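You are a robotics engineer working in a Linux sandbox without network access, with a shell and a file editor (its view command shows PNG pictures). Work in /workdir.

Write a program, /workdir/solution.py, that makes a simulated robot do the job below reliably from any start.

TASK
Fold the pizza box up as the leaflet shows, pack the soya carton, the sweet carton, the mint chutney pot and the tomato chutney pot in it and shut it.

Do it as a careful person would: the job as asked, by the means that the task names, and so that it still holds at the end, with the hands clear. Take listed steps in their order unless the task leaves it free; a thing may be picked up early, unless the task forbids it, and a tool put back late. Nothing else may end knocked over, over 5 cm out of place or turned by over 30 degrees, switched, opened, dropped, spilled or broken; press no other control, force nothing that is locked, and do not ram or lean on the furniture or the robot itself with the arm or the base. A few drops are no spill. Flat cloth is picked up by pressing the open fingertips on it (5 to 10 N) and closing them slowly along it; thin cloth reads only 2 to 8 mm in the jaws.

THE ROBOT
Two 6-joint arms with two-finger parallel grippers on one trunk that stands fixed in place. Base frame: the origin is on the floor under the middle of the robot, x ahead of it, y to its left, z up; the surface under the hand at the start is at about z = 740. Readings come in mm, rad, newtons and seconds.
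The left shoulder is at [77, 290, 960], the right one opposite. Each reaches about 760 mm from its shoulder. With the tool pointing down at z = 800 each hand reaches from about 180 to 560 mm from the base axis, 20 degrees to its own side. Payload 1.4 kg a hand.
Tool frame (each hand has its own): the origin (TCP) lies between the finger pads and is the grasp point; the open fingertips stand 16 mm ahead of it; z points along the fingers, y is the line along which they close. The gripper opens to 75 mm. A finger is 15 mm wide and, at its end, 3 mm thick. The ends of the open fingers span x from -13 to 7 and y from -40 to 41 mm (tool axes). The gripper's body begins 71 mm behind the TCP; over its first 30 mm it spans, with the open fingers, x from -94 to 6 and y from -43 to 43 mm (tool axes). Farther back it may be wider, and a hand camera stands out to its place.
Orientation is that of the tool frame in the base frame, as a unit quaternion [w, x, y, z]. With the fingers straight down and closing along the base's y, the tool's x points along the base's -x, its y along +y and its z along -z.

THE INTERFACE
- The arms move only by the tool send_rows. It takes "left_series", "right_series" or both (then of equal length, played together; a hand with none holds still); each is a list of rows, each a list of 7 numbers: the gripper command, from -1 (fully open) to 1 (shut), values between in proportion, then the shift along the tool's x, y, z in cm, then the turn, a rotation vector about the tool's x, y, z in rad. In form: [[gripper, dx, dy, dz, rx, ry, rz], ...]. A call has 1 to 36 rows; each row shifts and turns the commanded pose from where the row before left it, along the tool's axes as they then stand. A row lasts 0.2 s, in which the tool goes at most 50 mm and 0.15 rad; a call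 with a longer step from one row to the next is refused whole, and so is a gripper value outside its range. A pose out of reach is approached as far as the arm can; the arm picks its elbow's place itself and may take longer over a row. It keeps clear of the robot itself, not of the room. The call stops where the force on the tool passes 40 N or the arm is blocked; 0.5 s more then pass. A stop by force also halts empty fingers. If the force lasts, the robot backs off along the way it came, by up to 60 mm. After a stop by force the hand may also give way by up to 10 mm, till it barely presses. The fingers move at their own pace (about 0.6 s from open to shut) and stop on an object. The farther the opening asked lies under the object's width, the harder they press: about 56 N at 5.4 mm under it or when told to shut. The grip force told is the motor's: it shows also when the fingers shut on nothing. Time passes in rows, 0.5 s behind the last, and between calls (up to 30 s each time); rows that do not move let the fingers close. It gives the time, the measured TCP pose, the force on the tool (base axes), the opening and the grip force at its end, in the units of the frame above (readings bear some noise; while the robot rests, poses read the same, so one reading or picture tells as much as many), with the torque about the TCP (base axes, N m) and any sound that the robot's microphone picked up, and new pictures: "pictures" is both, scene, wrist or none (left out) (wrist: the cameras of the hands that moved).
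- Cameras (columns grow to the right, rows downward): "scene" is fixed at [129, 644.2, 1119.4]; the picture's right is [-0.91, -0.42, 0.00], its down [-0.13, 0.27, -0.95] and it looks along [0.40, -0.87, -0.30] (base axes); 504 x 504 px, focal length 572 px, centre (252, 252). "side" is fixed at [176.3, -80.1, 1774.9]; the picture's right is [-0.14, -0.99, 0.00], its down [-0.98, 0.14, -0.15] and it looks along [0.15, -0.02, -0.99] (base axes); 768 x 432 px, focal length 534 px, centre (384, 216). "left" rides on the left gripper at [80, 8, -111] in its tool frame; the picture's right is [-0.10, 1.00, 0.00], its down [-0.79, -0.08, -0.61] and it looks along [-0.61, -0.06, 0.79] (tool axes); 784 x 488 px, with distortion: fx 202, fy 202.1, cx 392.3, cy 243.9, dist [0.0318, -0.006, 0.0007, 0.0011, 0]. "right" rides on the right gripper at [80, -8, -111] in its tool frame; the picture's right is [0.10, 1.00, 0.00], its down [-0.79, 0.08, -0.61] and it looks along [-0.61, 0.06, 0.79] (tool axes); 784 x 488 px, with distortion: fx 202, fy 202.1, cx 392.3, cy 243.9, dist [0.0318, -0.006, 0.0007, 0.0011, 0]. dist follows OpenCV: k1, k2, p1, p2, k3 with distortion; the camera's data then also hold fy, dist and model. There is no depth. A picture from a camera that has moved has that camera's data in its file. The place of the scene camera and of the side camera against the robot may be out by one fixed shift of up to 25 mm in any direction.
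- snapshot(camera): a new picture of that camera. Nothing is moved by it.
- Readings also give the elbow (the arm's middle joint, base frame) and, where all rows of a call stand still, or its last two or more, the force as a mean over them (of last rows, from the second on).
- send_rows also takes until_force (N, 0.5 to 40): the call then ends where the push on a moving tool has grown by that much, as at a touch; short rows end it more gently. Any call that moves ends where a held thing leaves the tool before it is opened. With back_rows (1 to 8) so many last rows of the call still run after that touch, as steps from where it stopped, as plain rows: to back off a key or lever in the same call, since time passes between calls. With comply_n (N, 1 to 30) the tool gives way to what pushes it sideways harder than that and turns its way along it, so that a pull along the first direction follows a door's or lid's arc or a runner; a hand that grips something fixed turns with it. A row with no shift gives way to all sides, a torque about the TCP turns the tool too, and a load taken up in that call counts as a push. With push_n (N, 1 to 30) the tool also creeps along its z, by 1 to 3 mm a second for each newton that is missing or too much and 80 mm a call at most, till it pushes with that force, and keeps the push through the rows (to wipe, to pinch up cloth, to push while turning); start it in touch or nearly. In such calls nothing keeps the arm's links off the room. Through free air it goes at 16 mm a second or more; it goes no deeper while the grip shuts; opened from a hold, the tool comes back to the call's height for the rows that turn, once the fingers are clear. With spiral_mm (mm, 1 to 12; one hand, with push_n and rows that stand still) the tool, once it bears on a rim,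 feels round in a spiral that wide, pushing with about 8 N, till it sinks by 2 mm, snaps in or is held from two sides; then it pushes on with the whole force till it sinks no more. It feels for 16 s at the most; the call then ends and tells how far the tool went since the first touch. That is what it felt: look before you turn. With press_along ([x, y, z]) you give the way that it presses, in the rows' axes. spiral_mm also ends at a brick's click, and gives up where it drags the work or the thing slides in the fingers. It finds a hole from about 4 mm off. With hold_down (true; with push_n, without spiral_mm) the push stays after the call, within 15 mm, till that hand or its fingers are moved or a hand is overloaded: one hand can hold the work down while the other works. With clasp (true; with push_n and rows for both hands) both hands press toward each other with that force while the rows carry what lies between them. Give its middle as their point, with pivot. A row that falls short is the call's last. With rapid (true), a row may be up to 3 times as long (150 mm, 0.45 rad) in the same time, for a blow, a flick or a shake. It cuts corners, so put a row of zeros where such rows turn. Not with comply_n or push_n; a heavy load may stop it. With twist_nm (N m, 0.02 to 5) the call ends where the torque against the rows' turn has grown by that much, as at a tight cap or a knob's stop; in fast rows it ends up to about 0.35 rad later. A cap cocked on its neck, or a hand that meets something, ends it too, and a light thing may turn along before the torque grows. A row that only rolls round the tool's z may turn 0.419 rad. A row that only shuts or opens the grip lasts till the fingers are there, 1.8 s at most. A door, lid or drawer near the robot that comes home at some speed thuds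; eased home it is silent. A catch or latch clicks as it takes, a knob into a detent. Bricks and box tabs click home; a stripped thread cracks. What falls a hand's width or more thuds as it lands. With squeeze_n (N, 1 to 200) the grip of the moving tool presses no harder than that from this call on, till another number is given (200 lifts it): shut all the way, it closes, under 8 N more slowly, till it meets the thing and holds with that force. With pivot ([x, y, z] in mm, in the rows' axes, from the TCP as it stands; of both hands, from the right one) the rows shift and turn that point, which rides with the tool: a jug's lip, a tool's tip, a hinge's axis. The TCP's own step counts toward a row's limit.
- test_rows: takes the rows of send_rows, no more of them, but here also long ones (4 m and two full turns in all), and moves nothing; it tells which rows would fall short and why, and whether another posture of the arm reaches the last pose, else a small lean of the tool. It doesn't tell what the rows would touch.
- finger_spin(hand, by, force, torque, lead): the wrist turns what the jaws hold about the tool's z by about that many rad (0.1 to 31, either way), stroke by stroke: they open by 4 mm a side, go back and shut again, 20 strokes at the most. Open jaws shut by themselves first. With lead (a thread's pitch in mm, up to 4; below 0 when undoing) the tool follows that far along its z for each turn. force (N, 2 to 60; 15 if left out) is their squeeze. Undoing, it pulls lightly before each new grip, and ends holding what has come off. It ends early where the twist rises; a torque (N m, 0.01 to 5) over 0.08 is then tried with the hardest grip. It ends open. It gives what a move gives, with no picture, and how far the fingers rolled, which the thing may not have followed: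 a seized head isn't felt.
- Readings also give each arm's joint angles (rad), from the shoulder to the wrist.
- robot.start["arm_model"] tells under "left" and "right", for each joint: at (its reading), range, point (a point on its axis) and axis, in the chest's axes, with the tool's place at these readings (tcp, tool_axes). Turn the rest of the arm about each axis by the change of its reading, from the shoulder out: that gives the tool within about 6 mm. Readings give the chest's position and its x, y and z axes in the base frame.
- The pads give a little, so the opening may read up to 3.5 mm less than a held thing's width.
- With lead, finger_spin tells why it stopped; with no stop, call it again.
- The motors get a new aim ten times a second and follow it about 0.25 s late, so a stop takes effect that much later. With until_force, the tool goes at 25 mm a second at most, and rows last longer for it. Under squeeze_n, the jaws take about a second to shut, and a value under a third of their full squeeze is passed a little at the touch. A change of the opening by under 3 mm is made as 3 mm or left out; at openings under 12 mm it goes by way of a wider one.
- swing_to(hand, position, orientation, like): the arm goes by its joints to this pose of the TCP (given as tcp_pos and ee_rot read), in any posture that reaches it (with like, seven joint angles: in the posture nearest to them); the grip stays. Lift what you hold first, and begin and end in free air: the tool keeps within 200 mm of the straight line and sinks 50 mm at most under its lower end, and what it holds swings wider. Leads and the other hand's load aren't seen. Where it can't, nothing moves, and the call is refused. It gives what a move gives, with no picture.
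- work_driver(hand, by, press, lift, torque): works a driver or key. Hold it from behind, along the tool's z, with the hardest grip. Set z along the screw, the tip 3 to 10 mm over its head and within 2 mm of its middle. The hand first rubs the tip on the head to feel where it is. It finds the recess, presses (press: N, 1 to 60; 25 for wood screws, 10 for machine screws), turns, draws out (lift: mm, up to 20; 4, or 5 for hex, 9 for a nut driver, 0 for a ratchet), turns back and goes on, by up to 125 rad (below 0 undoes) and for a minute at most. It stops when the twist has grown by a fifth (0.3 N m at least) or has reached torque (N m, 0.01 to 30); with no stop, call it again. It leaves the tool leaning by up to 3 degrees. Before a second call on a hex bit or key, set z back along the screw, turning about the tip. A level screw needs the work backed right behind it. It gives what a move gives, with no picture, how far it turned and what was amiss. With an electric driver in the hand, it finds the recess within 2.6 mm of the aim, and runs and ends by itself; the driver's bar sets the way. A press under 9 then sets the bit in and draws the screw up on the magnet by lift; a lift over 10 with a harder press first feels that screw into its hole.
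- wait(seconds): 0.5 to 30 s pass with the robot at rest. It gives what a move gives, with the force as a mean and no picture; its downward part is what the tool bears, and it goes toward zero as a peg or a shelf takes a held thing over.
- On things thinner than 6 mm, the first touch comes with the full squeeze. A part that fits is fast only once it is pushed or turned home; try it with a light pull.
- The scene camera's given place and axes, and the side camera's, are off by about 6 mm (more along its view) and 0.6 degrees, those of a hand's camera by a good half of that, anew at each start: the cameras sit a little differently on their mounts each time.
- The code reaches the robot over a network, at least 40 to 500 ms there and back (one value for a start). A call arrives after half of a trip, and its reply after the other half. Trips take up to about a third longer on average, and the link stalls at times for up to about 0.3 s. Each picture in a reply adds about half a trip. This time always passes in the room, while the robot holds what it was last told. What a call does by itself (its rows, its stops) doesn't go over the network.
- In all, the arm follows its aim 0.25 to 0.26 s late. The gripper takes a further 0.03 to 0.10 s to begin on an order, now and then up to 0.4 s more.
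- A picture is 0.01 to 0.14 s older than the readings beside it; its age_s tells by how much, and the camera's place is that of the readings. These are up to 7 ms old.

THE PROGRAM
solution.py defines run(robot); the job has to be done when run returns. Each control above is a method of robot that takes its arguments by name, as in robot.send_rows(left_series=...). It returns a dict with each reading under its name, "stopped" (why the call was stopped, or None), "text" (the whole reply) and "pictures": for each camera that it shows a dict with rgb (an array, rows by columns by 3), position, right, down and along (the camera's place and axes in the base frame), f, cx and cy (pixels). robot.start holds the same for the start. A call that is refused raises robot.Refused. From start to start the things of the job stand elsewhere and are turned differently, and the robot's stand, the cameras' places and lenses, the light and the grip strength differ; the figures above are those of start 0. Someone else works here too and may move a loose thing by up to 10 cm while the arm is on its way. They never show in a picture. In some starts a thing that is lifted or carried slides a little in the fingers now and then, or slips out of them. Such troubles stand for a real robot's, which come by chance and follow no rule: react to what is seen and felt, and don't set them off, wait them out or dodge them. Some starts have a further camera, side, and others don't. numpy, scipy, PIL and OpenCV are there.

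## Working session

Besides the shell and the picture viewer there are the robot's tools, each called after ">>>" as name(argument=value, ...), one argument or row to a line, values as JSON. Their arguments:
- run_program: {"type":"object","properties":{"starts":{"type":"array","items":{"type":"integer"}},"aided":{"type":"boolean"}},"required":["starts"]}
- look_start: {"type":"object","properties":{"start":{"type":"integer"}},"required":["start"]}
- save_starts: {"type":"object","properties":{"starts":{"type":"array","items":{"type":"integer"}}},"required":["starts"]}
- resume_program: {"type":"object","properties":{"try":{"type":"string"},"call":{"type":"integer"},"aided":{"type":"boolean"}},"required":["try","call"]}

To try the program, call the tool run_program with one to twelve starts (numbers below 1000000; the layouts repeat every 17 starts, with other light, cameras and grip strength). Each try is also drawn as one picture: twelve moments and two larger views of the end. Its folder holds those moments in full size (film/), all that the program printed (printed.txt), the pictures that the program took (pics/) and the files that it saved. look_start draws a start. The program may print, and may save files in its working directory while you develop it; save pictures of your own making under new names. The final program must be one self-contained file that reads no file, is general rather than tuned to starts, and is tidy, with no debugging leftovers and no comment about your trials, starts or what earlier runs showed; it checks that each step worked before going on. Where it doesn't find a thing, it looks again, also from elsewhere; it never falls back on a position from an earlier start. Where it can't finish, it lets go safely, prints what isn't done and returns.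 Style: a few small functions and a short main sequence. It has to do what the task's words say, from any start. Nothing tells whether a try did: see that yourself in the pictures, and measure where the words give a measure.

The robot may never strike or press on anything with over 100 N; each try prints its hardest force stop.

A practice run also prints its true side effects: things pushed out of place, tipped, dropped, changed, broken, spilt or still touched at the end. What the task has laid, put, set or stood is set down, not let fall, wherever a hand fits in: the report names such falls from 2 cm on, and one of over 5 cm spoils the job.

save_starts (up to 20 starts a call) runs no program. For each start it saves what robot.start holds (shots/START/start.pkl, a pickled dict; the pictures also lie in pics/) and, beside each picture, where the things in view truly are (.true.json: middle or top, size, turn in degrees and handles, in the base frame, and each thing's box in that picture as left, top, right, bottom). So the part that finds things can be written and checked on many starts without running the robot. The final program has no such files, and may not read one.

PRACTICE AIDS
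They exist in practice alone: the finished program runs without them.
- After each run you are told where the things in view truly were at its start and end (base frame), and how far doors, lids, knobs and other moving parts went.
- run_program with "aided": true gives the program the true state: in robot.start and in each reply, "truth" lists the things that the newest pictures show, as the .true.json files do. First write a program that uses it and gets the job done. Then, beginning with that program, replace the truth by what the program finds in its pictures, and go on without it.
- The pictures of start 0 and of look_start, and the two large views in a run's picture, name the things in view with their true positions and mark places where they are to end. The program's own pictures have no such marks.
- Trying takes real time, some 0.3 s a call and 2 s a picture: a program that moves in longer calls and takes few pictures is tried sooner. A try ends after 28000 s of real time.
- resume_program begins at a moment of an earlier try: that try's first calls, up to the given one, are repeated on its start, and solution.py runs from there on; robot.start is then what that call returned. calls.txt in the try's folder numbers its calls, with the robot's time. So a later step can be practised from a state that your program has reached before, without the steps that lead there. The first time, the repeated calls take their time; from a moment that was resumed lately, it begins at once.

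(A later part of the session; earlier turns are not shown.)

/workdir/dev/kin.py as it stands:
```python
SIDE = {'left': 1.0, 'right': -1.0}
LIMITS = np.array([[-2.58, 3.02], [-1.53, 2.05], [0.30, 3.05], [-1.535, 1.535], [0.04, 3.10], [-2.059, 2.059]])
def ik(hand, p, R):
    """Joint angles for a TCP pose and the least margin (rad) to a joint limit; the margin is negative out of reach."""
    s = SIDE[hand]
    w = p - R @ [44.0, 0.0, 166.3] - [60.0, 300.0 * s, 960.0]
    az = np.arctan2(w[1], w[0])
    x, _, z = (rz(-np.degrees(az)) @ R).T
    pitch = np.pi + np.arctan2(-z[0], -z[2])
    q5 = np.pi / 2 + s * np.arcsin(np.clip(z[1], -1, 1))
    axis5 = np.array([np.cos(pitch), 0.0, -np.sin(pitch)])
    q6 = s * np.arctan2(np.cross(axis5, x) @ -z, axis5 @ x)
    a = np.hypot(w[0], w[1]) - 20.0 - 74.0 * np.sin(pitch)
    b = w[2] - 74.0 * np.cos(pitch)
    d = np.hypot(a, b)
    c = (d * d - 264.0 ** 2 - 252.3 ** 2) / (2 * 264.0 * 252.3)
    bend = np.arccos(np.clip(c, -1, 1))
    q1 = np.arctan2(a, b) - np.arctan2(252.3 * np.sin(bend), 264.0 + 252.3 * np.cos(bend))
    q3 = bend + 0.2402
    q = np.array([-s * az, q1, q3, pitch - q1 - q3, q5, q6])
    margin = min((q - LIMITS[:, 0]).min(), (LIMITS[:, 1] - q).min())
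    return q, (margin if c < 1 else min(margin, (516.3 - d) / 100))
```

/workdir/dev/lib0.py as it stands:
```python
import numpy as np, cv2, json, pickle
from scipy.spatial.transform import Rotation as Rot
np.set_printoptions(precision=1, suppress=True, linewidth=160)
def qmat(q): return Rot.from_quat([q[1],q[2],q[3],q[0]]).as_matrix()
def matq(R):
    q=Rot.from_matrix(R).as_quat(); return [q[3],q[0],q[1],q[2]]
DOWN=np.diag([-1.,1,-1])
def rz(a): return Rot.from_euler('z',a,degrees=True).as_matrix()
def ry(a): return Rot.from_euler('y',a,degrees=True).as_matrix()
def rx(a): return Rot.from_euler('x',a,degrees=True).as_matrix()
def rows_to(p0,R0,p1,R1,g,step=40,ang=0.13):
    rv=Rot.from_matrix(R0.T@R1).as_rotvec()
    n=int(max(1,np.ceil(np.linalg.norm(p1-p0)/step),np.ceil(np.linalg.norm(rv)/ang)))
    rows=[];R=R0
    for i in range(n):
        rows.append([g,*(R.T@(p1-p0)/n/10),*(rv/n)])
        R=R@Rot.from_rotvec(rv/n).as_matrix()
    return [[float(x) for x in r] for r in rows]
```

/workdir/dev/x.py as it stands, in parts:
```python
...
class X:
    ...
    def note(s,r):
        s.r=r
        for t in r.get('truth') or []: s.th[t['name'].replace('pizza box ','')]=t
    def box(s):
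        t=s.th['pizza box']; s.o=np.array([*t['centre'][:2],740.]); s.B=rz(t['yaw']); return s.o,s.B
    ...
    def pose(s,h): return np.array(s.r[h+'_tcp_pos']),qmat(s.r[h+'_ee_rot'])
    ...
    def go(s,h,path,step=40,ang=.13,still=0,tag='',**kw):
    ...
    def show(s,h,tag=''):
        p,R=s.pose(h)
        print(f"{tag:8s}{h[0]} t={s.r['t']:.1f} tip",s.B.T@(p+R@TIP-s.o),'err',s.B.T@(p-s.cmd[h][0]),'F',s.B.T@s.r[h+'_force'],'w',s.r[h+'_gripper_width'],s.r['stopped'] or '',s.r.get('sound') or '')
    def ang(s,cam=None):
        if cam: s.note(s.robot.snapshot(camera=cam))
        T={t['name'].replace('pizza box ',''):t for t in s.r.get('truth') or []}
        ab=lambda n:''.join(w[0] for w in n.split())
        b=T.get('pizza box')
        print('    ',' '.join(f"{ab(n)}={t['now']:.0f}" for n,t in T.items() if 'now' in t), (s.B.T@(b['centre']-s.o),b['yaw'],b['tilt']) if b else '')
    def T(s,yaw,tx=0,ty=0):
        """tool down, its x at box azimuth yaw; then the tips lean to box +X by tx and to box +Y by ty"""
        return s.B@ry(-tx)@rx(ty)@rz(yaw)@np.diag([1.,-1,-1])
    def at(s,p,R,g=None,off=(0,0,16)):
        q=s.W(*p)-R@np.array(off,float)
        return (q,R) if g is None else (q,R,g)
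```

>>> run_program(
  starts=[2],
  aided=true,
)

```text
start 2: the program ran to its end; ended at 42 s after 33 calls; force stops 0; side effects: none; picture: runs/005_start2/film.png
truly, at the start (base frame, mm): pizza box middle [366.0, 5.0, 741.0], turned 162.0 degrees; soya carton middle [419.0, 304.0, 764.0], turned -80.0 degrees; pizza box inside top [366.0, 3.0, 743.0], turned 162.0 degrees; sweet carton middle [497.0, 318.0, 760.0], turned -80.0 degrees; mint chutney pot middle [268.0, 277.0, 763.0], turned -80.0 degrees; tomato chutney pot middle [342.0, 290.0, 763.0], turned -80.0 degrees; pizza box right side middle [260.0, 39.0, 741.0], turned to 0.0 degrees (shut 90.0, open 0.0); pizza box right back ear middle [224.0, -71.0, 741.0], turned to 0.0 degrees (shut 90.0, open 0.0); pizza box back wall middle [330.0, -106.0, 741.0], turned to -0.0 degrees (shut 90.0, open 0.0); snack board middle [382.0, 297.0, 744.0], turned -80.0 degrees; pizza box right front ear middle [296.0, 151.0, 741.0], turned to -0.0 degrees (shut 90.0, open 0.0); pizza box front wall middle [402.0, 116.0, 741.0], turned to -0.0 degrees (shut 90.0, open 0.0); pizza box right lid wing middle [198.0, -184.0, 741.0], turned to 0.0 degrees (shut 90.0, open 0.0); pizza box wall top middle [411.0, 143.0, 741.0], turned to -0.0 degrees (shut 90.0, open 0.0); pizza box left side middle [472.0, -30.0, 741.0], turned to 0.0 degrees (shut 90.0, open 0.0); pizza box lid middle [296.0, -212.0, 741.0], turned to 0.0 degrees (shut 90.0, open 0.0)
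truly, at the end (base frame, mm): pizza box middle [366.0, 4.0, 742.0], turned 162.0 degrees; soya carton middle [419.0, 304.0, 764.0], turned -80.0 degrees; pizza box inside top [366.0, 3.0, 743.0], turned 162.0 degrees; sweet carton middle [497.0, 318.0, 760.0], turned -80.0 degrees; mint chutney pot middle [268.0, 277.0, 763.0], turned -80.0 degrees; tomato chutney pot middle [342.0, 290.0, 763.0], turned -80.0 degrees; pizza box front wall middle [402.0, 115.0, 742.0], turned to 0.0 degrees (shut 90.0, open 0.0); pizza box left side middle [472.0, -30.0, 742.0], turned to 0.0 degrees (shut 90.0, open 0.0); pizza box wall top middle [411.0, 142.0, 742.0], turned to -0.0 degrees (shut 90.0, open 0.0); pizza box right side middle [260.0, 39.0, 742.0], turned to 0.0 degrees (shut 90.0, open 0.0); pizza box left front ear middle [509.0, 81.0, 742.0], turned to 0.0 degrees (shut 90.0, open 0.0); pizza box inner wall middle [420.0, 169.0, 742.0], turned to -0.0 degrees (shut 90.0, open 0.0); pizza box right front ear middle [297.0, 150.0, 742.0], turned to 0.0 degrees (shut 90.0, open 0.0); pizza box back wall middle [330.0, -107.0, 742.0], turned to -0.0 degrees (shut 90.0, open 0.0); pizza box left back ear middle [436.0, -141.0, 742.0], turned to 0.0 degrees (shut 90.0, open 0.0); pizza box right back ear middle [224.0, -72.0, 742.0], turned to 0.0 degrees (shut 90.0, open 0.0)
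truly, parts that move: pizza box right side turns from 90 (shut) to 0 (open) degrees: 0 at the start, 0 to 0 on the way, 0 at the end; pizza box right back ear turns from 90 (shut) to 0 (open) degrees: 0 at the start, 0 to 0 on the way, 0 at the end; pizza box back wall turns from 90 (shut) to 0 (open) degrees: -0 at the start, -0 to -0 on the way, -0 at the end; pizza box right front ear turns from 90 (shut) to 0 (open) degrees: -0 at the start, -0 to -0 on the way, 0 at the end; pizza box front wall turns from 90 (shut) to 0 (open) degrees: -0 at the start, -0 to -0 on the way, 0 at the end; pizza box right lid wing turns from 90 (shut) to 0 (open) degrees: 0 at the start, 0 to 0 on the way, 0 at the end; pizza box wall top turns from 90 (shut) to 0 (open) degrees: -0 at the start, -0 to -0 on the way, -0 at the end; pizza box left side turns from 90 (shut) to 0 (open) degrees: 0 at the start, 0 to 0 on the way, 0 at the end
  4.6] err [-0.1  0.5 -2.7] F [ 0.2  0.1 -0.9] w 0.0  
up3     l t=25.3 tip [ -3.4 -38.5   4.6] err [-0.1  0.3 -5.7] F [ 0.9  0.6 -0.8] w 0.0  
hold    l t=27.6 tip [ -2.9 -36.6   3.9] err [ 0.3  2.2 -6.4] F [ 4.5 -3.8  8. ] w 0.0  
t: 27.6
left_tcp_pos: [381.7, 44.1, 758.9]
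left_ee_rot: [-0.027, 0.15, 0.973, -0.171]
left_force: [-3.1, 5.0, 8.0]
left_mean force: [-2.54, 3.54, 5.01]
left_still pressing with: 10
left_ft_torque: [0.0, 0.03, -0.07]
left_gripper_width: 0.0
left_grip_force: 38.7
left_joint angles: [0.513, 0.876, 0.0, 1.524, 0.67, 1.229, 0.218]
left_elbow: [253.9, 189.9, 1128.9]
right_tcp_pos: [271.3, -200.6, 950.3]
right_ee_rot: [-0.001, 0.002, 1.0, -0.001]
right_force: [-0.4, 0.6, -0.1]
right_mean force: [-0.06, 0.16, 0.11]
right_ft_torque: [-0.03, -0.01, -0.01]
right_gripper_width: 75.0
right_grip_force: 0.2
right_joint angles: [0.372, 0.017, 0.0, 1.927, 1.199, 1.571, 0.375]
right_elbow: [83.1, -291.1, 1224.1]
left joints allow a turn about the tool's z of: [2.269, -1.745]
chest position: [-0.2, -0.1, 960.0]
chest axes: [[1.0, 0.0, 0.0001], [0.0, 1.0, -0.0001], [-0.0001, 0.0001, 1.0]]
        l t=30.2 tip [ -2.9 -36.4   3.8] err [ 0.3  2.4 -6.5] F [ 5.7 -5.  10. ] w 0.0  
up40    l t=31.5 tip [  4.8 -31.3   8.1] err [  7.4   7.6 -42.1] F [-0.1  0.2 -2. ] w 0.0  
x2      l t=32.4 tip [  0.5 -30.6  15.7] err [  1.4   8.3 -34.6] F [-1.3 -0.6 -0.7] w 0.0  
x2      l t=33.2 tip [  0.4 -30.5  16. ] err [ -0.6   8.3 -34.3] F [-3.3  0.2 -1.4] w 0.0  
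x2      l t=34.1 tip [  3.3 -29.4  16. ] err [  0.3   9.4 -34.3] F [-3.2  0.  -0.8] w 0.0  
x2      l t=35.0 tip [  5.7 -29.7  16. ] err [  0.7   9.1 -34.3] F [-6.3  0.7 -2.5] w 0.0  
x2      l t=35.9 tip [  7.5 -29.7  15.7] err [  0.5   9.1 -34.6] F [-3.5 -0.5 -1.5] w 0.0  
x2      l t=36.7 tip [  9.8 -30.1  16.4] err [  0.8   8.7 -33.9] F [-2.5  0.2 -1.2] w 0.0  
x-2     l t=37.6 tip [  9.8 -30.1  16.3] err [  2.8   8.7 -34. ] F [ 0.4 -0.7 -1.1] w 0.0  
x-2     l t=38.5 tip [  8.1 -29.8  17.3] err [  3.2   9.  -33. ] F [ 2.2  0.1 -0.8] w 0.0  
x-2     l t=39.4 tip [  4.5 -28.9  19.6] err [  1.6   9.8 -30.7] F [ 3.7  0.2 -1.1] w 0.0  
x-2     l t=40.2 tip [  0.1 -28.1  22.8] err [ -0.6  10.6 -27.5] F [ 3.  -0.6  0.4] w 0.0  
x-2     l t=41.1 tip [ -1.4 -27.9  23.6] err [ -0.1  10.8 -26.7] F [ 4.6 -1.2  0.8] w 0.0  
x-2     l t=42.0 tip [ -2.7 -27.4  22.9] err [  0.6  11.3 -27.4] F [ 5.8 -1.5  0.8] w 0.0  
     fw=0 ls=0 wt=-0 rs=0 lfe=0 iw=-0 rfe=0 bw=-0 lbe=0 rbe=0 (array([-0.3,  1. ,  2. ]), 162.0, 0)
```

```bash
cd /workdir; grep -v -E '^(left_|right_|chest|t:)' runs/005_start2/printed.txt | head -26 | cut -c1-700
```

```text
{'stopped': None, 'text': 'left hand would fall short: row 2 (row 2: joint 4 at its end (1 is at the shoulder); short by 820.0 mm and 0.0 rad; no clear posture reaches the last pose from here)', 'left hand would fall short': 'row 2 (row 2: joint 4 at its end (1 is at the shoulder); short by 820.0 mm and 0.0 rad; no clear posture reaches the last pose from here)', 'truth': [{'name': 'pizza box', 'centre': [366.0, 5.0, 741.0], 'size': [173.0, 183.0, 3.0], 'yaw': 162.0, 'tilt': 0, 'foot_top_z': [740.0, 743.0]}, {'name': 'soya carton', 'centre': [419.0, 304.0, 764.0], 'size': [100.0, 52.0, 32.0], 'yaw': -80.0, 'tilt': 0, 'foot_top_z': [748.0, 780.0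]}, {'name': 'pizza box inside', 'top': [366.0, 
        r t=1.8 tip [ 26.5 224.8 194.2] err [ 0.1 -0.3 -3. ] F [-1.  -2.3  0.4] w 75.0  
        l t=5.5 tip [ -1.1 -40.3  35.6] err [-0.8 -0.2  5.7] F [-0.5 -0.6  1.2] w 0.0  
        l t=8.4 tip [ -3.4 -38.8   4.3] err [-3.2  1.2 24.3] F [ 0.4 -0.1  2. ] w 0.0 stopped in row 11 (left hand): the force on the tool changed by as much as was asked; the commanded pose now lies on the row's line, as far along as the tool got 
left joints allow a turn about the tool's z of: [2.269, -1.92]
stopped in row 11 (left hand): the force on the tool changed by as much as was asked; the commanded pose now lies on the row's line, as far along as the tool got dict_keys(['stopped', 'text', 't', 'left_tcp_pos', 'left_ee_rot', 'left_force', 'left_ft_torque', 'left_gripper_width', 'left_grip_force', 'left_joint angles', 'left_elbow', 'right_tcp_pos', 'right_ee_rot', 'right_force', 'right_ft_torque', 'right_gripper_width', 'right_grip_force', 'right_joint angles', 'right_elbow', "left joints allow a turn about the tool's z of", 'chest position', 'chest axes', 'stopped in row 11 (left hand)', 'truth', 'pictures'])
        l t=9.7 tip [ -3.4 -38.8   4.3] err [0. 0. 0.] F [1.5 0.7 1.3] w 0.0  
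down3   l t=11.0 tip [ -3.5 -38.7   4.5] err [-0.2  0.2  3.2] F [2.7 0.  0.7] w 0.0  
down3   l t=12.3 tip [ -3.5 -38.7   4.3] err [-0.2  0.2  6. ] F [ 4.5 -0.6  2.5] w 0.0  
down3   l t=13.5 tip [ -3.7 -39.1   4.1] err [-0.4 -0.2  8.8] F [ 4.3 -0.9  3. ] w 0.0  
down3   l t=14.8 tip [ -3.5 -38.7   4. ] err [-0.2  0.  11.7] F [3.4 0.3 4.2] w 0.0  
down3   l t=16.1 tip [ -3.4 -38.5   3.9] err [-0.2  0.3 14.6] F [ 2.3 -0.4  6. ] w 0.0  
     fw=0 wt=0 ls=0 rs=0 iw=0 lfe=0 rfe=0 bw=-0 lbe=0 rbe=0 (array([0., 0., 1.]), 162.0, 0)
up3     l t=17.6 tip [ -3.4 -38.4   3.9] err [-0.1  0.4 11.6] F [ 3.2 -1.   3.9] w 0.0  
up3     l t=18.9 tip [ -3.4 -38.4   4. ] err [-0.1  0.4  8.7] F [ 1.5 -0.6  3.4] w 0.0  
up3     l t=20.2 tip [ -3.5 -38.4   4.2] err [-0.2  0.3  5.9] F [ 3.  -0.9  2.3] w 0.0  
up3     l t=21.5 tip [ -3.5 -38.5   4.3] err [-0.3  0.2  3. ] F [ 3.  -0.8  1.2] w 0.0  
up3     l t=22.8 tip [ -3.5 -38.5   4.5] err [-0.3  0.2  0.2] F [ 2.8 -0.2  0.5] w 0.0  
up3     l t=24.0 tip [ -3.3 -38.2   4.6] err [-0.1  0.5 -2.7] F [ 0.2  0.1 -0.9] w 0.0  
up3     l t=25.3 tip [ -3.4 -38.5   4.6] err [-0.1  0.3 -5.7] F [ 0.9  0.6 -0.8] w 0.0  
hold    l t=27.6 tip [ -2.9 -36.6   3.9] err [ 0.3  2.2 -6.4] F [ 4.5 -3.8  8. ] w 0.0  
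left joints allow a turn about the tool's z of: [2.269, -1.745]
        l t=30.2 tip [ -2.9 -36.4   3.8] err [ 0.3  2.4 -6.5] F [ 5.7 -5.  10. ] w 0.0  
up40    l t=31.5 tip [  4.8 -31.3   8.1] err [  7.4   7.6 -42.1] F [-0.1  0.2 -2. ] w 0.0  
x2      l t=32.4 tip [  0.5 -30.6  15.7] err [  1.4   8.3 -34.6] F [-1.3 -0.6 -0.7] w 0.0  
x2      l t=33.2 tip [  0.4 -30.5  16. ] err [ -0.6   8.3 -34.3] F [-3.3  0.2 -1.4] w 0.0  
```

```bash
cd /workdir; cat >> dev/x.py <<'EOF'
    def settle(s,h,w,n=4,tol=1.5,tag='settle',quiet=True):
        p,R=np.array(w[0],float),w[1]
        for i in range(n):
            pm,Rm=s.pose(h)
            e=p-pm; er=Rot.from_matrix(R@Rm.T).as_rotvec()
            if np.linalg.norm(e)<tol: break
            rows=s.rows(h,[(s.cmd[h][0]+e,Rot.from_rotvec(er*.7).as_matrix()@s.cmd[h][1])],40,.13)
            s.note(s.robot.send_rows(**{h+'_series':rows}))
            if not quiet: s.show(h,tag)
        s.show(h,tag+str(i))
    def shift(s,h,d,**kw):
        return s.go(h,[(s.cmd[h][0]+s.B@np.array(d,float),s.cmd[h][1])],**kw)
EOF
cat > dev/e1.py <<'EOF'
def run(robot):
    x=X(robot); x.box()
    R=x.T(90,-25,0)
    x.go('right',[x.at((160,60,150),R,1)])
    L=x.T(-60,0,35)
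    x.go('left',[x.at((-20,-50,150),L,1),x.at((-20,-50,20),L)],still=2)
    x.go('left',[x.at((-20,-50,-25),L)],step=8)
    x.go('right',[x.at((155,40,20),R)])
    x.settle('right',x.at((155,40,15),R))
    x.go('right',[x.at((155,40,-8),R)],step=5,pictures='both'); x.ang()
    for i in range(5):
        x.shift('right',(-6,0,0),step=3); x.ang()
    for i in range(8):
        x.shift('right',(-2,0,5),step=3); x.ang()
    x.ang('scene')
    for i in range(5):
        x.shift('right',(-10,0,2),step=3); x.ang()
    x.ang('scene')
    x.shift('right',(60,0,30),step=8); x.ang()
    x.note(robot.wait(seconds=3)); x.ang('scene')
EOF
cat dev/lib0.py dev/kin.py dev/x.py dev/e1.py > solution.py
```

```text
(no output)
```

>>> run_program(
  starts=[2],
  aided=true,
)

```text
start 2: the program ran to its end; ended at 52 s after 33 calls; force stops 0; side effects: snack box is still touched; picture: runs/006_start2/film.png
truly, at the start (base frame, mm): pizza box middle [366.0, 5.0, 741.0], turned 162.0 degrees; soya carton middle [419.0, 304.0, 764.0], turned -80.0 degrees; pizza box inside top [366.0, 3.0, 743.0], turned 162.0 degrees; sweet carton middle [497.0, 318.0, 760.0], turned -80.0 degrees; mint chutney pot middle [268.0, 277.0, 763.0], turned -80.0 degrees; tomato chutney pot middle [342.0, 290.0, 763.0], turned -80.0 degrees; pizza box right side middle [260.0, 39.0, 741.0], turned to 0.0 degrees (shut 90.0, open 0.0); pizza box right back ear middle [224.0, -71.0, 741.0], turned to 0.0 degrees (shut 90.0, open 0.0); pizza box back wall middle [330.0, -106.0, 741.0], turned to -0.0 degrees (shut 90.0, open 0.0); snack board middle [382.0, 297.0, 744.0], turned -80.0 degrees; pizza box right front ear middle [296.0, 151.0, 741.0], turned to -0.0 degrees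 (shut 90.0, open 0.0); pizza box front wall middle [402.0, 116.0, 741.0], turned to -0.0 degrees (shut 90.0, open 0.0); pizza box right lid wing middle [198.0, -184.0, 741.0], turned to 0.0 degrees (shut 90.0, open 0.0); pizza box wall top middle [411.0, 143.0, 741.0], turned to -0.0 degrees (shut 90.0, open 0.0); pizza box left side middle [472.0, -30.0, 741.0], turned to 0.0 degrees (shut 90.0, open 0.0); pizza box lid middle [296.0, -212.0, 741.0], turned to 0.0 degrees (shut 90.0, open 0.0)
truly, at the end (base frame, mm): pizza box middle [366.0, 4.0, 741.0], turned 162.0 degrees; soya carton middle [419.0, 304.0, 764.0], turned -80.0 degrees; pizza box inside top [366.0, 3.0, 743.0], turned 162.0 degrees; sweet carton middle [497.0, 318.0, 760.0], turned -80.0 degrees; mint chutney pot middle [268.0, 277.0, 763.0], turned -80.0 degrees; tomato chutney pot middle [342.0, 290.0, 763.0], turned -80.0 degrees; pizza box front wall middle [402.0, 115.0, 741.0], turned to 0.0 degrees (shut 90.0, open 0.0); pizza box wall top middle [411.0, 142.0, 742.0], turned to -0.0 degrees (shut 90.0, open 0.0); pizza box left side middle [472.0, -30.0, 741.0], turned to 0.0 degrees (shut 90.0, open 0.0); pizza box left front ear middle [509.0, 82.0, 741.0], turned to 0.0 degrees (shut 90.0, open 0.0); pizza box inner wall middle [420.0, 169.0, 742.0], turned to -0.0 degrees (shut 90.0, open 0.0); pizza box right side middle [260.0, 39.0, 741.0], turned to 0.0 degrees (shut 90.0, open 0.0); pizza box right front ear middle [297.0, 151.0, 741.0], turned to 0.0 degrees (shut 90.0, open 0.0); pizza box back wall middle [330.0, -107.0, 741.0], turned to 0.0 degrees (shut 90.0, open 0.0); pizza box left back ear middle [436.0, -141.0, 741.0], turned to 0.0 degrees (shut 90.0, open 0.0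); pizza box right back ear middle [224.0, -72.0, 741.0], turned to 0.0 degrees (shut 90.0, open 0.0)
truly, parts that move: pizza box right side turns from 90 (shut) to 0 (open) degrees: 0 at the start, 0 to 0 on the way, 0 at the end; pizza box right back ear turns from 90 (shut) to 0 (open) degrees: 0 at the start, 0 to 0 on the way, 0 at the end; pizza box back wall turns from 90 (shut) to 0 (open) degrees: -0 at the start, -0 to -0 on the way, 0 at the end; pizza box right front ear turns from 90 (shut) to 0 (open) degrees: -0 at the start, -0 to -0 on the way, 0 at the end; pizza box front wall turns from 90 (shut) to 0 (open) degrees: -0 at the start, -0 to -0 on the way, 0 at the end; pizza box right lid wing turns from 90 (shut) to 0 (open) degrees: 0 at the start, 0 to 0 on the way, 0 at the end; pizza box wall top turns from 90 (shut) to 0 (open) degrees: -0 at the start, -0 to -0 on the way, -0 at the end; pizza box left side turns from 90 (shut) to 0 (open) degrees: 0 at the start, 0 to 0 on the way, 0 at the end
23.7  80.8 290.5] err [  4.4  41.4 283.6] F [ 1.   2.2 -1.5] w 0.0  
     fw=0 wt=-0 ls=0 lfe=0 iw=-0 rs=0 rfe=0 bw=0 lbe=0 rbe=0 (array([0., 0., 1.]), 162.0, 0)
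        r t=34.6 tip [122.1  80.9 291.4] err [  4.7  41.5 279.5] F [ 0.7  1.4 -1.9] w 0.0  
     fw=0 wt=-0 ls=0 lfe=0 iw=-0 rs=0 rfe=0 bw=0 lbe=0 rbe=0 (array([0., 0., 1.]), 162.0, 0)
        r t=35.7 tip [120.1  80.4 293.8] err [  4.8  41.1 276.9] F [-0.1 -1.7  0.3] w 0.0  
     fw=0 wt=-0 ls=0 lfe=0 iw=-0 rs=0 rfe=0 bw=0 lbe=0 rbe=0 (array([0., 0., 1.]), 162.0, 0)
        r t=36.6 tip [120.1  80.4 293.8] err [  6.8  41.1 271.9] F [ 0.9 -1.9 -0.2] w 0.0  
     fw=0 wt=-0 ls=0 lfe=0 iw=-0 rs=0 rfe=0 bw=0 lbe=0 rbe=0 (array([0., 0., 1.]), 162.0, 0)
        r t=37.7 tip [117.7  81.  294.7] err [  6.3  41.8 267.8] F [ 0.2  0.5 -1.2] w 0.0  
     fw=0 wt=-0 ls=0 lfe=0 iw=-0 rs=0 rfe=0 bw=0 lbe=0 rbe=0 (array([0., 0., 1.]), 162.0, 0)
        r t=38.8 tip [114.7  82.1 297.6] err [  5.4  42.9 265.7] F [ 1.4 -2.8  0.4] w 0.0  
     fw=0 wt=-0 ls=0 lfe=0 iw=-0 rs=0 rfe=0 bw=0 lbe=0 rbe=0 (array([0., 0., 1.]), 162.0, 0)
     fw=0 wt=-0 ls=0 lfe=0 iw=-0 rs=0 rfe=0 bw=0 lbe=0 rbe=0 (array([0., 0., 1.]), 162.0, 0)
        r t=40.5 tip [105.   84.1 299.9] err [  5.7  44.8 266. ] F [ 1.   0.7 -1.9] w 0.0  
     fw=0 wt=-0 ls=0 lfe=0 iw=-0 rs=0 rfe=0 bw=0 lbe=0 rbe=0 (array([0., 0., 1.]), 162.0, 0)
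        r t=42.0 tip [ 95.4  82.8 304.8] err [  6.1  43.6 268.9] F [ 1.   0.6 -1.4] w 0.0  
     fw=0 wt=-0 ls=0 lfe=0 iw=-0 rs=0 rfe=0 bw=0 lbe=0 rbe=0 (array([0., 0., 1.]), 162.0, 0)
        r t=43.4 tip [ 84.8  83.6 307.2] err [  5.5  44.3 269.3] F [ 0.6  1.3 -1.3] w 0.0  
     fw=0 wt=-0 ls=0 lfe=0 iw=-0 rs=0 rfe=0 bw=0 lbe=0 rbe=0 (array([0., 0., 1.]), 162.0, 0)
        r t=44.9 tip [ 75.3  84.8 309.6] err [  6.   45.6 269.7] F [ 0.5  1.4 -2.2] w 0.0  
     fw=0 wt=-0 ls=0 lfe=0 iw=-0 rs=0 rfe=0 bw=0 lbe=0 rbe=0 (array([0., 0., 1.]), 162.0, 0)
        r t=46.4 tip [ 65.   83.6 313.9] err [  5.7  44.5 272. ] F [ 1.6  5.7 -4.2] w 0.0  
     fw=0 wt=-0 ls=0 lfe=0 iw=-0 rs=0 rfe=0 bw=0 lbe=0 rbe=0 (array([-0.3,  1. ,  1. ]), 162.0, 0)
     fw=0 wt=-0 ls=0 lfe=0 iw=-0 rs=0 rfe=0 bw=0 lbe=0 rbe=0 (array([-0.3,  1. ,  1. ]), 162.0, 0)
        r t=47.7 tip [ 67.4  82.5 314.4] err [-52.   43.5 242.5] F [ 0.1  1.6 -1.1] w 0.0  
     fw=0 wt=-0 ls=0 lfe=0 iw=-0 rs=0 rfe=0 bw=0 lbe=0 rbe=0 (array([-0.3,  1. ,  1. ]), 162.0, 0)
     fw=0 wt=-0 ls=0 lfe=0 iw=-0 rs=0 rfe=0 bw=0 lbe=0 rbe=0 (array([-0.3,  1. ,  1. ]), 162.0, 0)
```

```bash
cd /workdir; head -12 runs/006_start2/printed.txt | cut -c1-400
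```

```text
        r t=2.9 tip [159.5  60.5 148.4] err [-0.7  0.3 -1.5] F [ 1.4 -3.6 -0.6] w 0.0  
        l t=7.1 tip [-23.9 -51.4  25.2] err [-3.7 -1.3  5.3] F [ 3.3 -0.9  1.6] w 0.0  
        l t=9.0 tip [-24.3 -50.    4.6] err [-4.1 -0.2 29.5] F [ 5.1 -3.3 12.8] w 0.0  
        r t=10.3 tip [158.1  45.8  82.6] err [ 2.9  6.  62.7] F [-0.4  0.4  0.9] w 0.0  
settle3 r t=13.8 tip [158.1  45.8  82.6] err [ 14.4  30.1 333.5] F [1.6 0.8 1.1] w 0.0  
        r t=23.8 tip [157.9  80.1 275.2] err [  2.6  40.5 283.3] F [-0.6  0.2 -1. ] w 0.0  
     fw=0 wt=-0 ls=0 lfe=0 iw=-0 rs=0 rfe=0 bw=0 lbe=0 rbe=0 (array([0., 0., 1.]), 162.0, 0)
        r t=25.2 tip [155.4  80.3 277. ] err [  6.1  40.8 285.1] F [ 0.8 -1.  -0.2] w 0.0  
     fw=0 wt=-0 ls=0 lfe=0 iw=-0 rs=0 rfe=0 bw=0 lbe=0 rbe=0 (array([0., 0., 1.]), 162.0, 0)
        r t=26.5 tip [148.6  80.6 278.8] err [  5.3  41.1 286.9] F [ 0.4 -1.6  0.1] w 0.0  
     fw=0 wt=-0 ls=0 lfe=0 iw=-0 rs=0 rfe=0 bw=0 lbe=0 rbe=0 (array([0., 0., 1.]), 162.0, 0)
        r t=27.8 tip [142.5  79.7 278.7] err [  5.1  40.2 286.8] F [ 0.9 -1.5  1.3] w 0.0  
```

View /workdir/runs/006_start2/film.png

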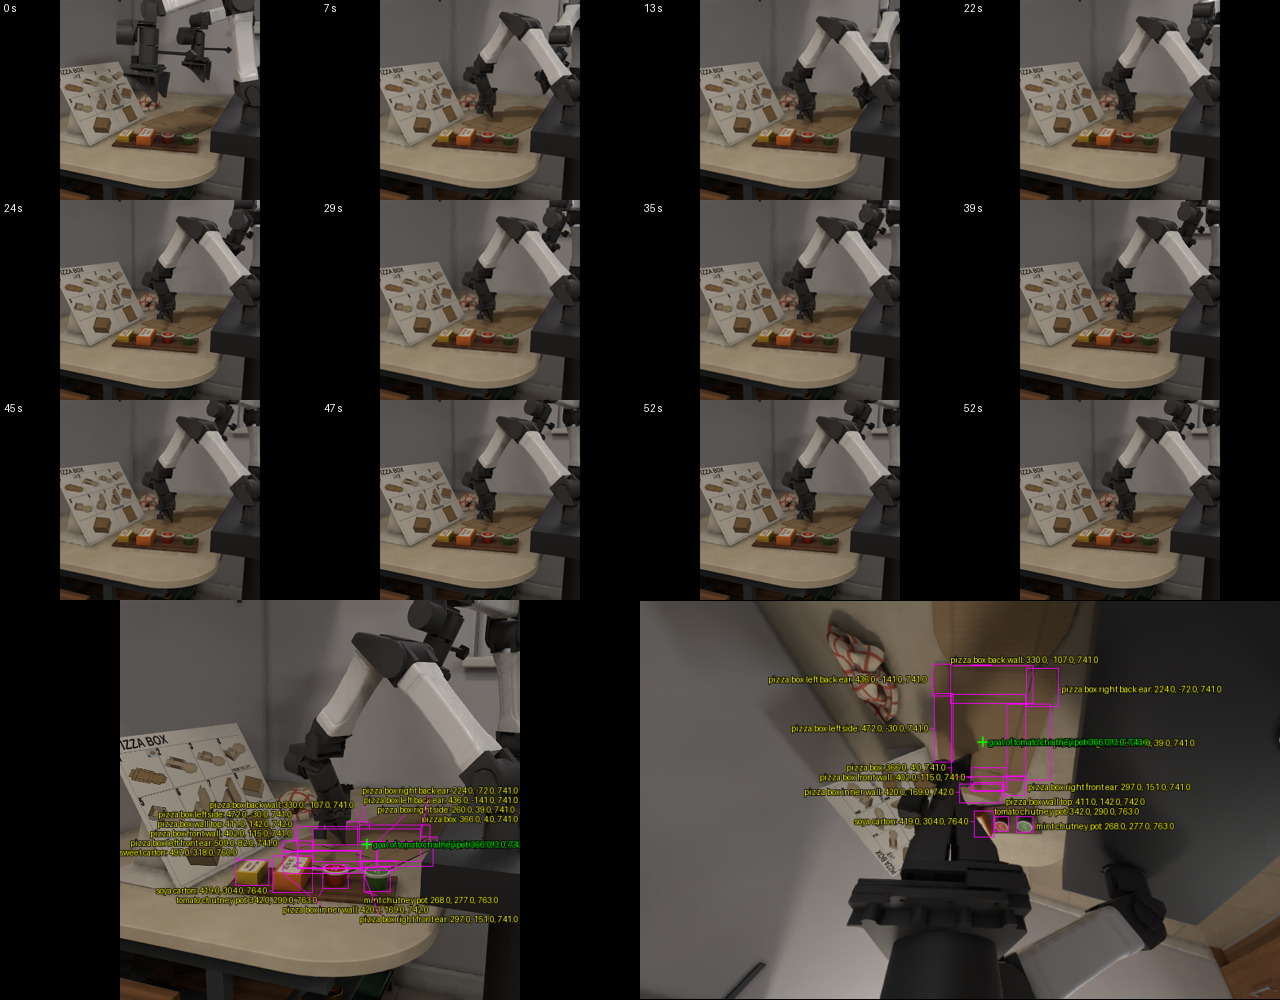

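```bash
cd /workdir; python3 - <<'EOF'
s=open('dev/x.py').read()
s=s.replace("""        s.r=r
        for t""","""        s.r=r
        for k,v in r.items():
            if not (k.startswith(('left_','right_','chest','stopped')) or 'allow a turn' in k or k in('t','text','truth','pictures','arm_model')): print('  ##',k,':',str(v)[:260])
        for t""")
s=s.replace("""        print('    ',' '.join(f"{ab(n)}={t['now']:.0f}" for n,t in T.items() if 'now' in t), (s.B.T@(b['centre']-s.o),b['yaw'],b['tilt']) if b else '')""",
"""        print('    ',' '.join(f"{ab(n)}={t['now']:.0f}" for n,t in T.items() if 'now' in t and abs(t['now'])>.7), '| box',*((s.B.T@(b['centre']-s.o),b['yaw'],b['tilt']) if b else ''))""")
s+='''    def end(s): print('\\n'*3000+' '*3000)
'''
open('dev/x.py','w').write(s)
EOF
cat > dev/e1.py <<'EOF'
def run(robot):
    x=X(robot); x.box()
    R=x.T(90,-15,0)
    x.go('right',[x.at((155,60,150),R,1)])
    L=x.T(-60,0,35)
    x.go('left',[x.at((-20,-60,150),L,1),x.at((-20,-60,20),L)],still=2)
    x.go('left',[x.at((-20,-60,-25),L)],step=8)
    x.go('right',[x.at((150,40,20),R)])
    x.settle('right',x.at((150,40,15),R))
    x.go('right',[x.at((150,40,-8),R)],step=5,pictures='both'); x.ang()
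    for i in range(5):
        x.shift('right',(-6,0,0),step=3); x.ang()
    for i in range(8):
        x.shift('right',(-2,0,5),step=3); x.ang()
    x.ang('scene')
    for i in range(5):
        x.shift('right',(-10,0,2),step=3); x.ang()
    x.ang('scene')
    x.shift('right',(60,0,30),step=8); x.ang()
    x.note(robot.wait(seconds=3)); x.ang('scene')
    x.end()
EOF
cat > mk <<'EOF'
#!/bin/bash
cd /workdir; cat dev/lib0.py dev/kin.py dev/x.py dev/${1:-e1}.py > solution.py
EOF
cat > pr <<'EOF'
#!/bin/bash
cd /workdir; d=$(ls -d runs/*|tail -${1:-1}|head -1); echo $d; grep -v '^\s*$' $d/printed.txt | cut -c1-330
EOF
chmod +x mk pr; ./mk
```

```text
(no output)
```

>>> run_program(
  starts=[3],
  aided=true,
)

```text
start 3: the program ran to its end; ended at 43 s after 32 calls; force stops 0; side effects: snack box is still touched; picture: runs/007_start3/film.png
truly, at the start (base frame, mm): pizza box middle [412.0, -172.0, 741.0], turned -166.0 degrees; soya carton middle [458.0, 156.0, 764.0], turned -88.0 degrees; pizza box inside top [413.0, -173.0, 743.0], turned -166.0 degrees; sweet carton middle [537.0, 159.0, 760.0], turned -88.0 degrees; mint chutney pot middle [305.0, 152.0, 763.0], turned -88.0 degrees; tomato chutney pot middle [380.0, 154.0, 763.0], turned -88.0 degrees; pizza box right front ear middle [276.0, -84.0, 741.0], turned to -0.0 degrees (shut 90.0, open 0.0); pizza box front wall middle [385.0, -58.0, 741.0], turned to -0.0 degrees (shut 90.0, open 0.0); pizza box wall top middle [378.0, -30.0, 741.0], turned to -0.0 degrees (shut 90.0, open 0.0); pizza box inner wall middle [372.0, -3.0, 741.0], turned to 0.0 degrees (shut 90.0, open 0.0); pizza box right side middle [304.0, -198.0, 741.0], turned to 0.0 degrees (shut 90.0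, open 0.0); pizza box left front ear middle [493.0, -31.0, 741.0], turned to -0.0 degrees (shut 90.0, open 0.0); pizza box left side middle [521.0, -145.0, 741.0], turned to 0.0 degrees (shut 90.0, open 0.0); pizza box right back ear middle [331.0, -311.0, 741.0], turned to 0.0 degrees (shut 90.0, open 0.0); pizza box back wall middle [440.0, -285.0, 741.0], turned to -0.0 degrees (shut 90.0, open 0.0); snack board middle [420.0, 155.0, 744.0], turned -88.0 degrees
truly, at the end (base frame, mm): pizza box middle [415.0, -176.0, 741.0], turned -167.0 degrees; soya carton middle [458.0, 156.0, 764.0], turned -88.0 degrees; pizza box inside top [415.0, -177.0, 743.0], turned -167.0 degrees; sweet carton middle [537.0, 159.0, 760.0], turned -88.0 degrees; mint chutney pot middle [305.0, 152.0, 763.0], turned -88.0 degrees; tomato chutney pot middle [380.0, 154.0, 763.0], turned -88.0 degrees; pizza box front wall middle [387.0, -62.0, 742.0], turned to 0.0 degrees (shut 90.0, open 0.0); pizza box wall top middle [381.0, -35.0, 742.0], turned to -0.0 degrees (shut 90.0, open 0.0); pizza box right side middle [306.0, -202.0, 742.0], turned to 0.0 degrees (shut 90.0, open 0.0); pizza box left side middle [523.0, -150.0, 742.0], turned to 0.0 degrees (shut 90.0, open 0.0); pizza box left front ear middle [496.0, -36.0, 742.0], turned to 0.0 degrees (shut 90.0, open 0.0); pizza box inner wall middle [374.0, -7.0, 742.0], turned to -0.0 degrees (shut 90.0, open 0.0); pizza box right back ear middle [333.0, -315.0, 742.0], turned to 0.0 degrees (shut 90.0, open 0.0); pizza box right front ear middle [279.0, -87.0, 742.0], turned to 0.0 degrees (shut 90.0, open 0.0); pizza box back wall middle [442.0, -289.0, 741.0], turned to -0.0 degrees (shut 90.0, open 0.0); pizza box left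 back ear middle [550.0, -263.0, 742.0], turned to 0.0 degrees (shut 90.0, open 0.0)
truly, parts that move: pizza box right front ear turns from 90 (shut) to 0 (open) degrees: -0 at the start, -0 to -0 on the way, 0 at the end; pizza box front wall turns from 90 (shut) to 0 (open) degrees: -0 at the start, -0 to -0 on the way, 0 at the end; pizza box wall top turns from 90 (shut) to 0 (open) degrees: -0 at the start, -0 to -0 on the way, -0 at the end; pizza box inner wall turns from 90 (shut) to 0 (open) degrees: 0 at the start, 0 to 0 on the way, -0 at the end; pizza box right side turns from 90 (shut) to 0 (open) degrees: 0 at the start, 0 to 0 on the way, 0 at the end; pizza box left front ear turns from 90 (shut) to 0 (open) degrees: -0 at the start, -0 to -0 on the way, 0 at the end; pizza box left side turns from 90 (shut) to 0 (open) degrees: 0 at the start, 0 to 0 on the way, 0 at the end; pizza box right back ear turns from 90 (shut) to 0 (open) degrees: 0 at the start, 0 to 0 on the way, 0 at the end
```

```bash
cd /workdir; ./pr
```

```text
runs/007_start3
        r t=3.6 tip [154.1  58.7 152.2] err [-0.9 -1.4  2.2] F [-1.3 -1.5  1.1] w 0.0  
        l t=8.6 tip [-25.4 -57.3  28.2] err [-5.1  2.7  8.2] F [-0.2  0.1  1.3] w 0.0  
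        l t=10.4 tip [-27.3 -52.3   1. ] err [-7.   7.3 25.7] F [ 1.  -2.5  5.6] w 0.0  
        r t=11.8 tip [147.9  39.2  23.8] err [-2.  -0.7  3.7] F [-0.3  1.8  1.2] w 0.0  
settle3 r t=15.0 tip [149.8  40.7  14.8] err [2.6 0.5 0. ] F [-0.1 -0.1  0.4] w 0.0  
        r t=16.6 tip [148.4  40.4  -2.7] err [-1.4  0.4  5.2] F [ 6.8 -4.9 19.2] w 0.0  
      | box [-1.2  3.4  1. ] -167.0 0
        r t=17.7 tip [148.4  40.4  -2.6] err [4.4 0.3 5.3] F [10.4 -3.6 19.7] w 0.0  
      | box [-1.2  3.4  1. ] -167.0 0
        r t=18.7 tip [148.2  40.4  -2.2] err [9.9 0.2 5.8] F [12.1 -6.1 25.3] w 0.0  
      | box [-1.2  3.4  1. ] -167.0 0
        r t=19.7 tip [148.1  40.4  -2.3] err [15.6  0.1  5.8] F [14.6 -6.6 27.7] w 0.0  
      | box [-1.2  3.4  1. ] -167.0 0
        r t=20.7 tip [149.   40.8  -3.5] err [22.1  0.6  4.7] F [15.4 -7.8 32.5] w 0.0  
      | box [-1.2  3.4  1. ] -167.0 0
        r t=21.7 tip [149.4  41.   -3.7] err [28.   0.7  4.5] F [16.6 -7.8 34.2] w 0.0  
      | box [-1.2  3.4  1. ] -167.0 0
        r t=22.7 tip [147.5  40.5  -1.9] err [28.2  0.2  1.4] F [12.2 -5.6 22.6] w 0.0  
      | box [-1.2  3.4  1. ] -167.0 0
        r t=23.6 tip [147.6  40.7  -1.6] err [30.   0.5 -3.3] F [ 9.8 -4.3 16.5] w 0.0  
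      | box [-1.2  3.4  1. ] -167.0 0
        r t=24.6 tip [147.4  40.5  -1.2] err [31.7  0.5 -7.9] F [ 4.9 -2.6  5.7] w 0.0  
      | box [-1.   4.4  1. ] -167.0 0
        r t=25.6 tip [119.6  38.    7.6] err [ 7.2 -1.9 -4.3] F [-0.4 -0.3 -1.5] w 0.0  
      | box [-1.9  4.6  1. ] -167.0 0
        r t=26.6 tip [114.3  37.6  12.2] err [ 4.1 -2.3 -4.8] F [ 0.1 -0.9 -1.6] w 0.0  
      | box [-1.9  4.6  1. ] -167.0 0
        r t=27.6 tip [112.1  38.1  18. ] err [ 4.  -1.8 -4. ] F [ 0.1 -0.8 -1.6] w 0.0  
      | box [-1.9  4.6  1. ] -167.0 0
        r t=28.6 tip [110.6  37.9  23.1] err [ 4.5 -2.  -3.9] F [ 1.   0.7 -2. ] w 0.0  
      | box [-1.9  4.6  1. ] -167.0 0
        r t=29.6 tip [108.5  37.6  28.2] err [ 4.3 -2.3 -3.8] F [ 0.1  0.2 -1.7] w 0.0  
      | box [-1.9  4.6  1. ] -167.0 0
  ## taken : 
      | box [-1.9  4.6  1. ] -167.0 0
        r t=31.2 tip [96.  37.8 33.9] err [ 2.  -2.  -0.2] F [1.6 0.  0.9] w 0.0  
      | box [-1.9  4.6  1. ] -167.0 0
        r t=32.6 tip [86.  38.4 35.9] err [ 2.1 -1.5 -0.2] F [ 1.8 -0.   1.4] w 0.0  
      | box [-1.9  4.6  1. ] -167.0 0
        r t=34.0 tip [76.5 38.7 37.5] err [ 2.6 -1.2 -0.6] F [ 3.1 -0.5  1.3] w 0.0  
      | box [-1.9  4.6  1. ] -167.0 0
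        r t=35.4 tip [65.7 38.5 40.2] err [ 1.9 -1.5  0.1] F [ 2.3 -0.3  0.4] w 0.0  
      | box [-1.9  4.6  1. ] -167.0 0
        r t=36.7 tip [56.1 39.9 42.1] err [ 2.2 -0.   0. ] F [ 2.6 -0.1  0.4] w 0.0  
      | box [-1.9  4.6  1. ] -167.0 0
  ## taken : 
      | box [-1.9  4.6  1. ] -167.0 0
        r t=39.3 tip [110.9  38.4  70.7] err [-3.  -1.4 -1.4] F [-2.   1.2 -0.6] w 0.0  
      | box [-1.9  4.6  1. ] -167.0 0
  ## taken : 
      | box [-1.9  4.6  1. ] -167.0 0
```

```bash
cd /workdir; cat >> dev/kin.py <<'EOF'
def fk(hand, q):
    """TCP position, orientation and the 6 x 6 Jacobian (mm, rad) at the joint angles q."""
    s = SIDE[hand]
    links = (([0, 0, -s], [60, 300 * s, 960]), ([0, 1, 0], [20, 0, 0]), ([0, 1, 0], [0, 0, 264]),
             ([0, 1, 0], [-60, 0, 245]), ([-s, 0, 0], [0, 0, 74]), ([0, 1, 0], [0, 0, 0]))
    p, R, points, axes = np.zeros(3), np.eye(3), [], []
    for angle, (axis, offset) in zip(q, links):
        p = p + R @ offset
        points.append(p)
        axes.append(R @ axis)
        R = R @ Rot.from_rotvec(angle * np.array(axis, float)).as_matrix()
    R = R @ np.array([[1, 0, 0], [0, 0, -s], [0, s, 0]])
    p = p + R @ [44.0, 0.0, 166.3]
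    return p, R, np.vstack([np.cross(axes, p - np.array(points)).T, np.array(axes).T])
EOF
python3 - <<'EOF'
s=open('dev/x.py').read()
s=s.replace("s.th={}\n","s.th={}; s.log=[]\n")
s=s.replace("'pictures','arm_model')","'pictures','arm_model','taken')")
s=s.replace("""        for t in r.get('truth') or []: s.th[""","""        s.log.append(dict(cmd={h:list(s.cmd[h]) for h in SIDE},r={k:v for k,v in r.items() if k!='pictures'}))
        for t in r.get('truth') or []: s.th[""")
s=s.replace("def end(s): ","def end(s): pickle.dump(s.log,open('log.pkl','wb')); ")
open('dev/x.py','w').write(s)
EOF
cat > dev/e1.py <<'EOF'
def run(robot):
    x=X(robot); x.box()
    rng=np.random.default_rng(0)
    def both(wl,wr):
        a=x.rows('left',[wl],30,.1); b=x.rows('right',[wr],30,.1); n=max(len(a),len(b))
        a+=[[1,0,0,0,0,0,0]]*(n-len(a)); b+=[[1,0,0,0,0,0,0]]*(n-len(b))
        x.note(robot.send_rows(left_series=a,right_series=b))
        x.note(robot.wait(seconds=1))
    for i in range(14):
        w={}
        for h in SIDE:
            while True:
                p=np.array([rng.uniform(330,500),SIDE[h]*rng.uniform(140,380),rng.uniform(860,920)])
                R=Rot.from_rotvec(rng.normal(size=3)*[.25,.25,.5]).as_matrix()@DOWN
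                if ik(h,p,R)[1]>.2: break
            w[h]=(p,R,1)
        both(w['left'],w['right'])
        for k in range(3):
            for h in SIDE:
                w[h]=(w[h][0]+rng.normal(size=3)*4,Rot.from_rotvec(rng.normal(size=3)*.015).as_matrix()@w[h][1],1)
            both(w['left'],w['right'])
    x.go('left',[([330,330,950],DOWN)])
    for p,R in (((0,0,0),x.T(90,0,0)),((60,50,0),x.T(0,-20,0)),((-60,0,0),x.T(90,0,-25))):
        x.go('right',[x.at(np.add(p,(0,0,60)),R)])
        x.go('right',[x.at(np.add(p,(0,0,-8)),R)],step=8)
        for d in ((0,0,-8),(8,0,0),(-16,0,0),(8,8,0),(0,-16,0),(0,8,0),(0,0,30)):
            x.shift('right',d,step=8); x.note(robot.wait(seconds=1))
    x.end()
EOF
./mk
```

```text
(no output)
```

>>> run_program(
  starts=[3],
  aided=true,
)

```text
start 3: the program ran to its end; ended at 237 s after 161 calls; force stops 0; side effects: none; picture: runs/008_start3/film.png
truly, at the start (base frame, mm): pizza box middle [412.0, -172.0, 741.0], turned -166.0 degrees; soya carton middle [458.0, 156.0, 764.0], turned -88.0 degrees; pizza box inside top [413.0, -173.0, 743.0], turned -166.0 degrees; sweet carton middle [537.0, 159.0, 760.0], turned -88.0 degrees; mint chutney pot middle [305.0, 152.0, 763.0], turned -88.0 degrees; tomato chutney pot middle [380.0, 154.0, 763.0], turned -88.0 degrees; pizza box right front ear middle [276.0, -84.0, 741.0], turned to -0.0 degrees (shut 90.0, open 0.0); pizza box front wall middle [385.0, -58.0, 741.0], turned to -0.0 degrees (shut 90.0, open 0.0); pizza box wall top middle [378.0, -30.0, 741.0], turned to -0.0 degrees (shut 90.0, open 0.0); pizza box inner wall middle [372.0, -3.0, 741.0], turned to 0.0 degrees (shut 90.0, open 0.0); pizza box right side middle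 [304.0, -198.0, 741.0], turned to 0.0 degrees (shut 90.0, open 0.0); pizza box left front ear middle [493.0, -31.0, 741.0], turned to -0.0 degrees (shut 90.0, open 0.0); pizza box left side middle [521.0, -145.0, 741.0], turned to 0.0 degrees (shut 90.0, open 0.0); pizza box right back ear middle [331.0, -311.0, 741.0], turned to 0.0 degrees (shut 90.0, open 0.0); pizza box back wall middle [440.0, -285.0, 741.0], turned to -0.0 degrees (shut 90.0, open 0.0); snack board middle [420.0, 155.0, 744.0], turned -88.0 degrees
truly, at the end (base frame, mm): pizza box middle [413.0, -171.0, 742.0], turned -166.0 degrees; soya carton middle [458.0, 156.0, 764.0], turned -88.0 degrees; pizza box inside top [414.0, -173.0, 743.0], turned -166.0 degrees; sweet carton middle [537.0, 159.0, 760.0], turned -88.0 degrees; mint chutney pot middle [305.0, 152.0, 763.0], turned -88.0 degrees; tomato chutney pot middle [380.0, 154.0, 763.0], turned -88.0 degrees; pizza box left side middle [522.0, -144.0, 742.0], turned to 0.0 degrees (shut 90.0, open 0.0); pizza box left back ear middle [550.0, -257.0, 742.0], turned to 0.0 degrees (shut 90.0, open 0.0); pizza box back wall middle [442.0, -284.0, 742.0], turned to 0.0 degrees (shut 90.0, open 0.0); pizza box left front ear middle [493.0, -30.0, 742.0], turned to 0.0 degrees (shut 90.0, open 0.0); pizza box front wall middle [385.0, -58.0, 742.0], turned to 0.0 degrees (shut 90.0, open 0.0); pizza box wall top middle [379.0, -30.0, 742.0], turned to 0.0 degrees (shut 90.0, open 0.0); pizza box right side middle [305.0, -198.0, 742.0], turned to 0.0 degrees (shut 90.0, open 0.0); pizza box inner wall middle [372.0, -3.0, 742.0], turned to 0.0 degrees (shut 90.0, open 0.0); pizza box right back ear middle [333.0, -311.0, 742.0], turned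 to 0.0 degrees (shut 90.0, open 0.0); pizza box right front ear middle [277.0, -84.0, 742.0], turned to 0.0 degrees (shut 90.0, open 0.0)
truly, parts that move: pizza box right front ear turns from 90 (shut) to 0 (open) degrees: -0 at the start, -0 to -0 on the way, 0 at the end; pizza box front wall turns from 90 (shut) to 0 (open) degrees: -0 at the start, -0 to -0 on the way, 0 at the end; pizza box wall top turns from 90 (shut) to 0 (open) degrees: -0 at the start, -0 to -0 on the way, 0 at the end; pizza box inner wall turns from 90 (shut) to 0 (open) degrees: 0 at the start, 0 to 0 on the way, 0 at the end; pizza box right side turns from 90 (shut) to 0 (open) degrees: 0 at the start, 0 to 0 on the way, 0 at the end; pizza box left front ear turns from 90 (shut) to 0 (open) degrees: -0 at the start, -0 to -0 on the way, 0 at the end; pizza box left side turns from 90 (shut) to 0 (open) degrees: 0 at the start, 0 to 0 on the way, 0 at the end; pizza box right back ear turns from 90 (shut) to 0 (open) degrees: 0 at the start, 0 to 0 on the way, 0 at the end
```

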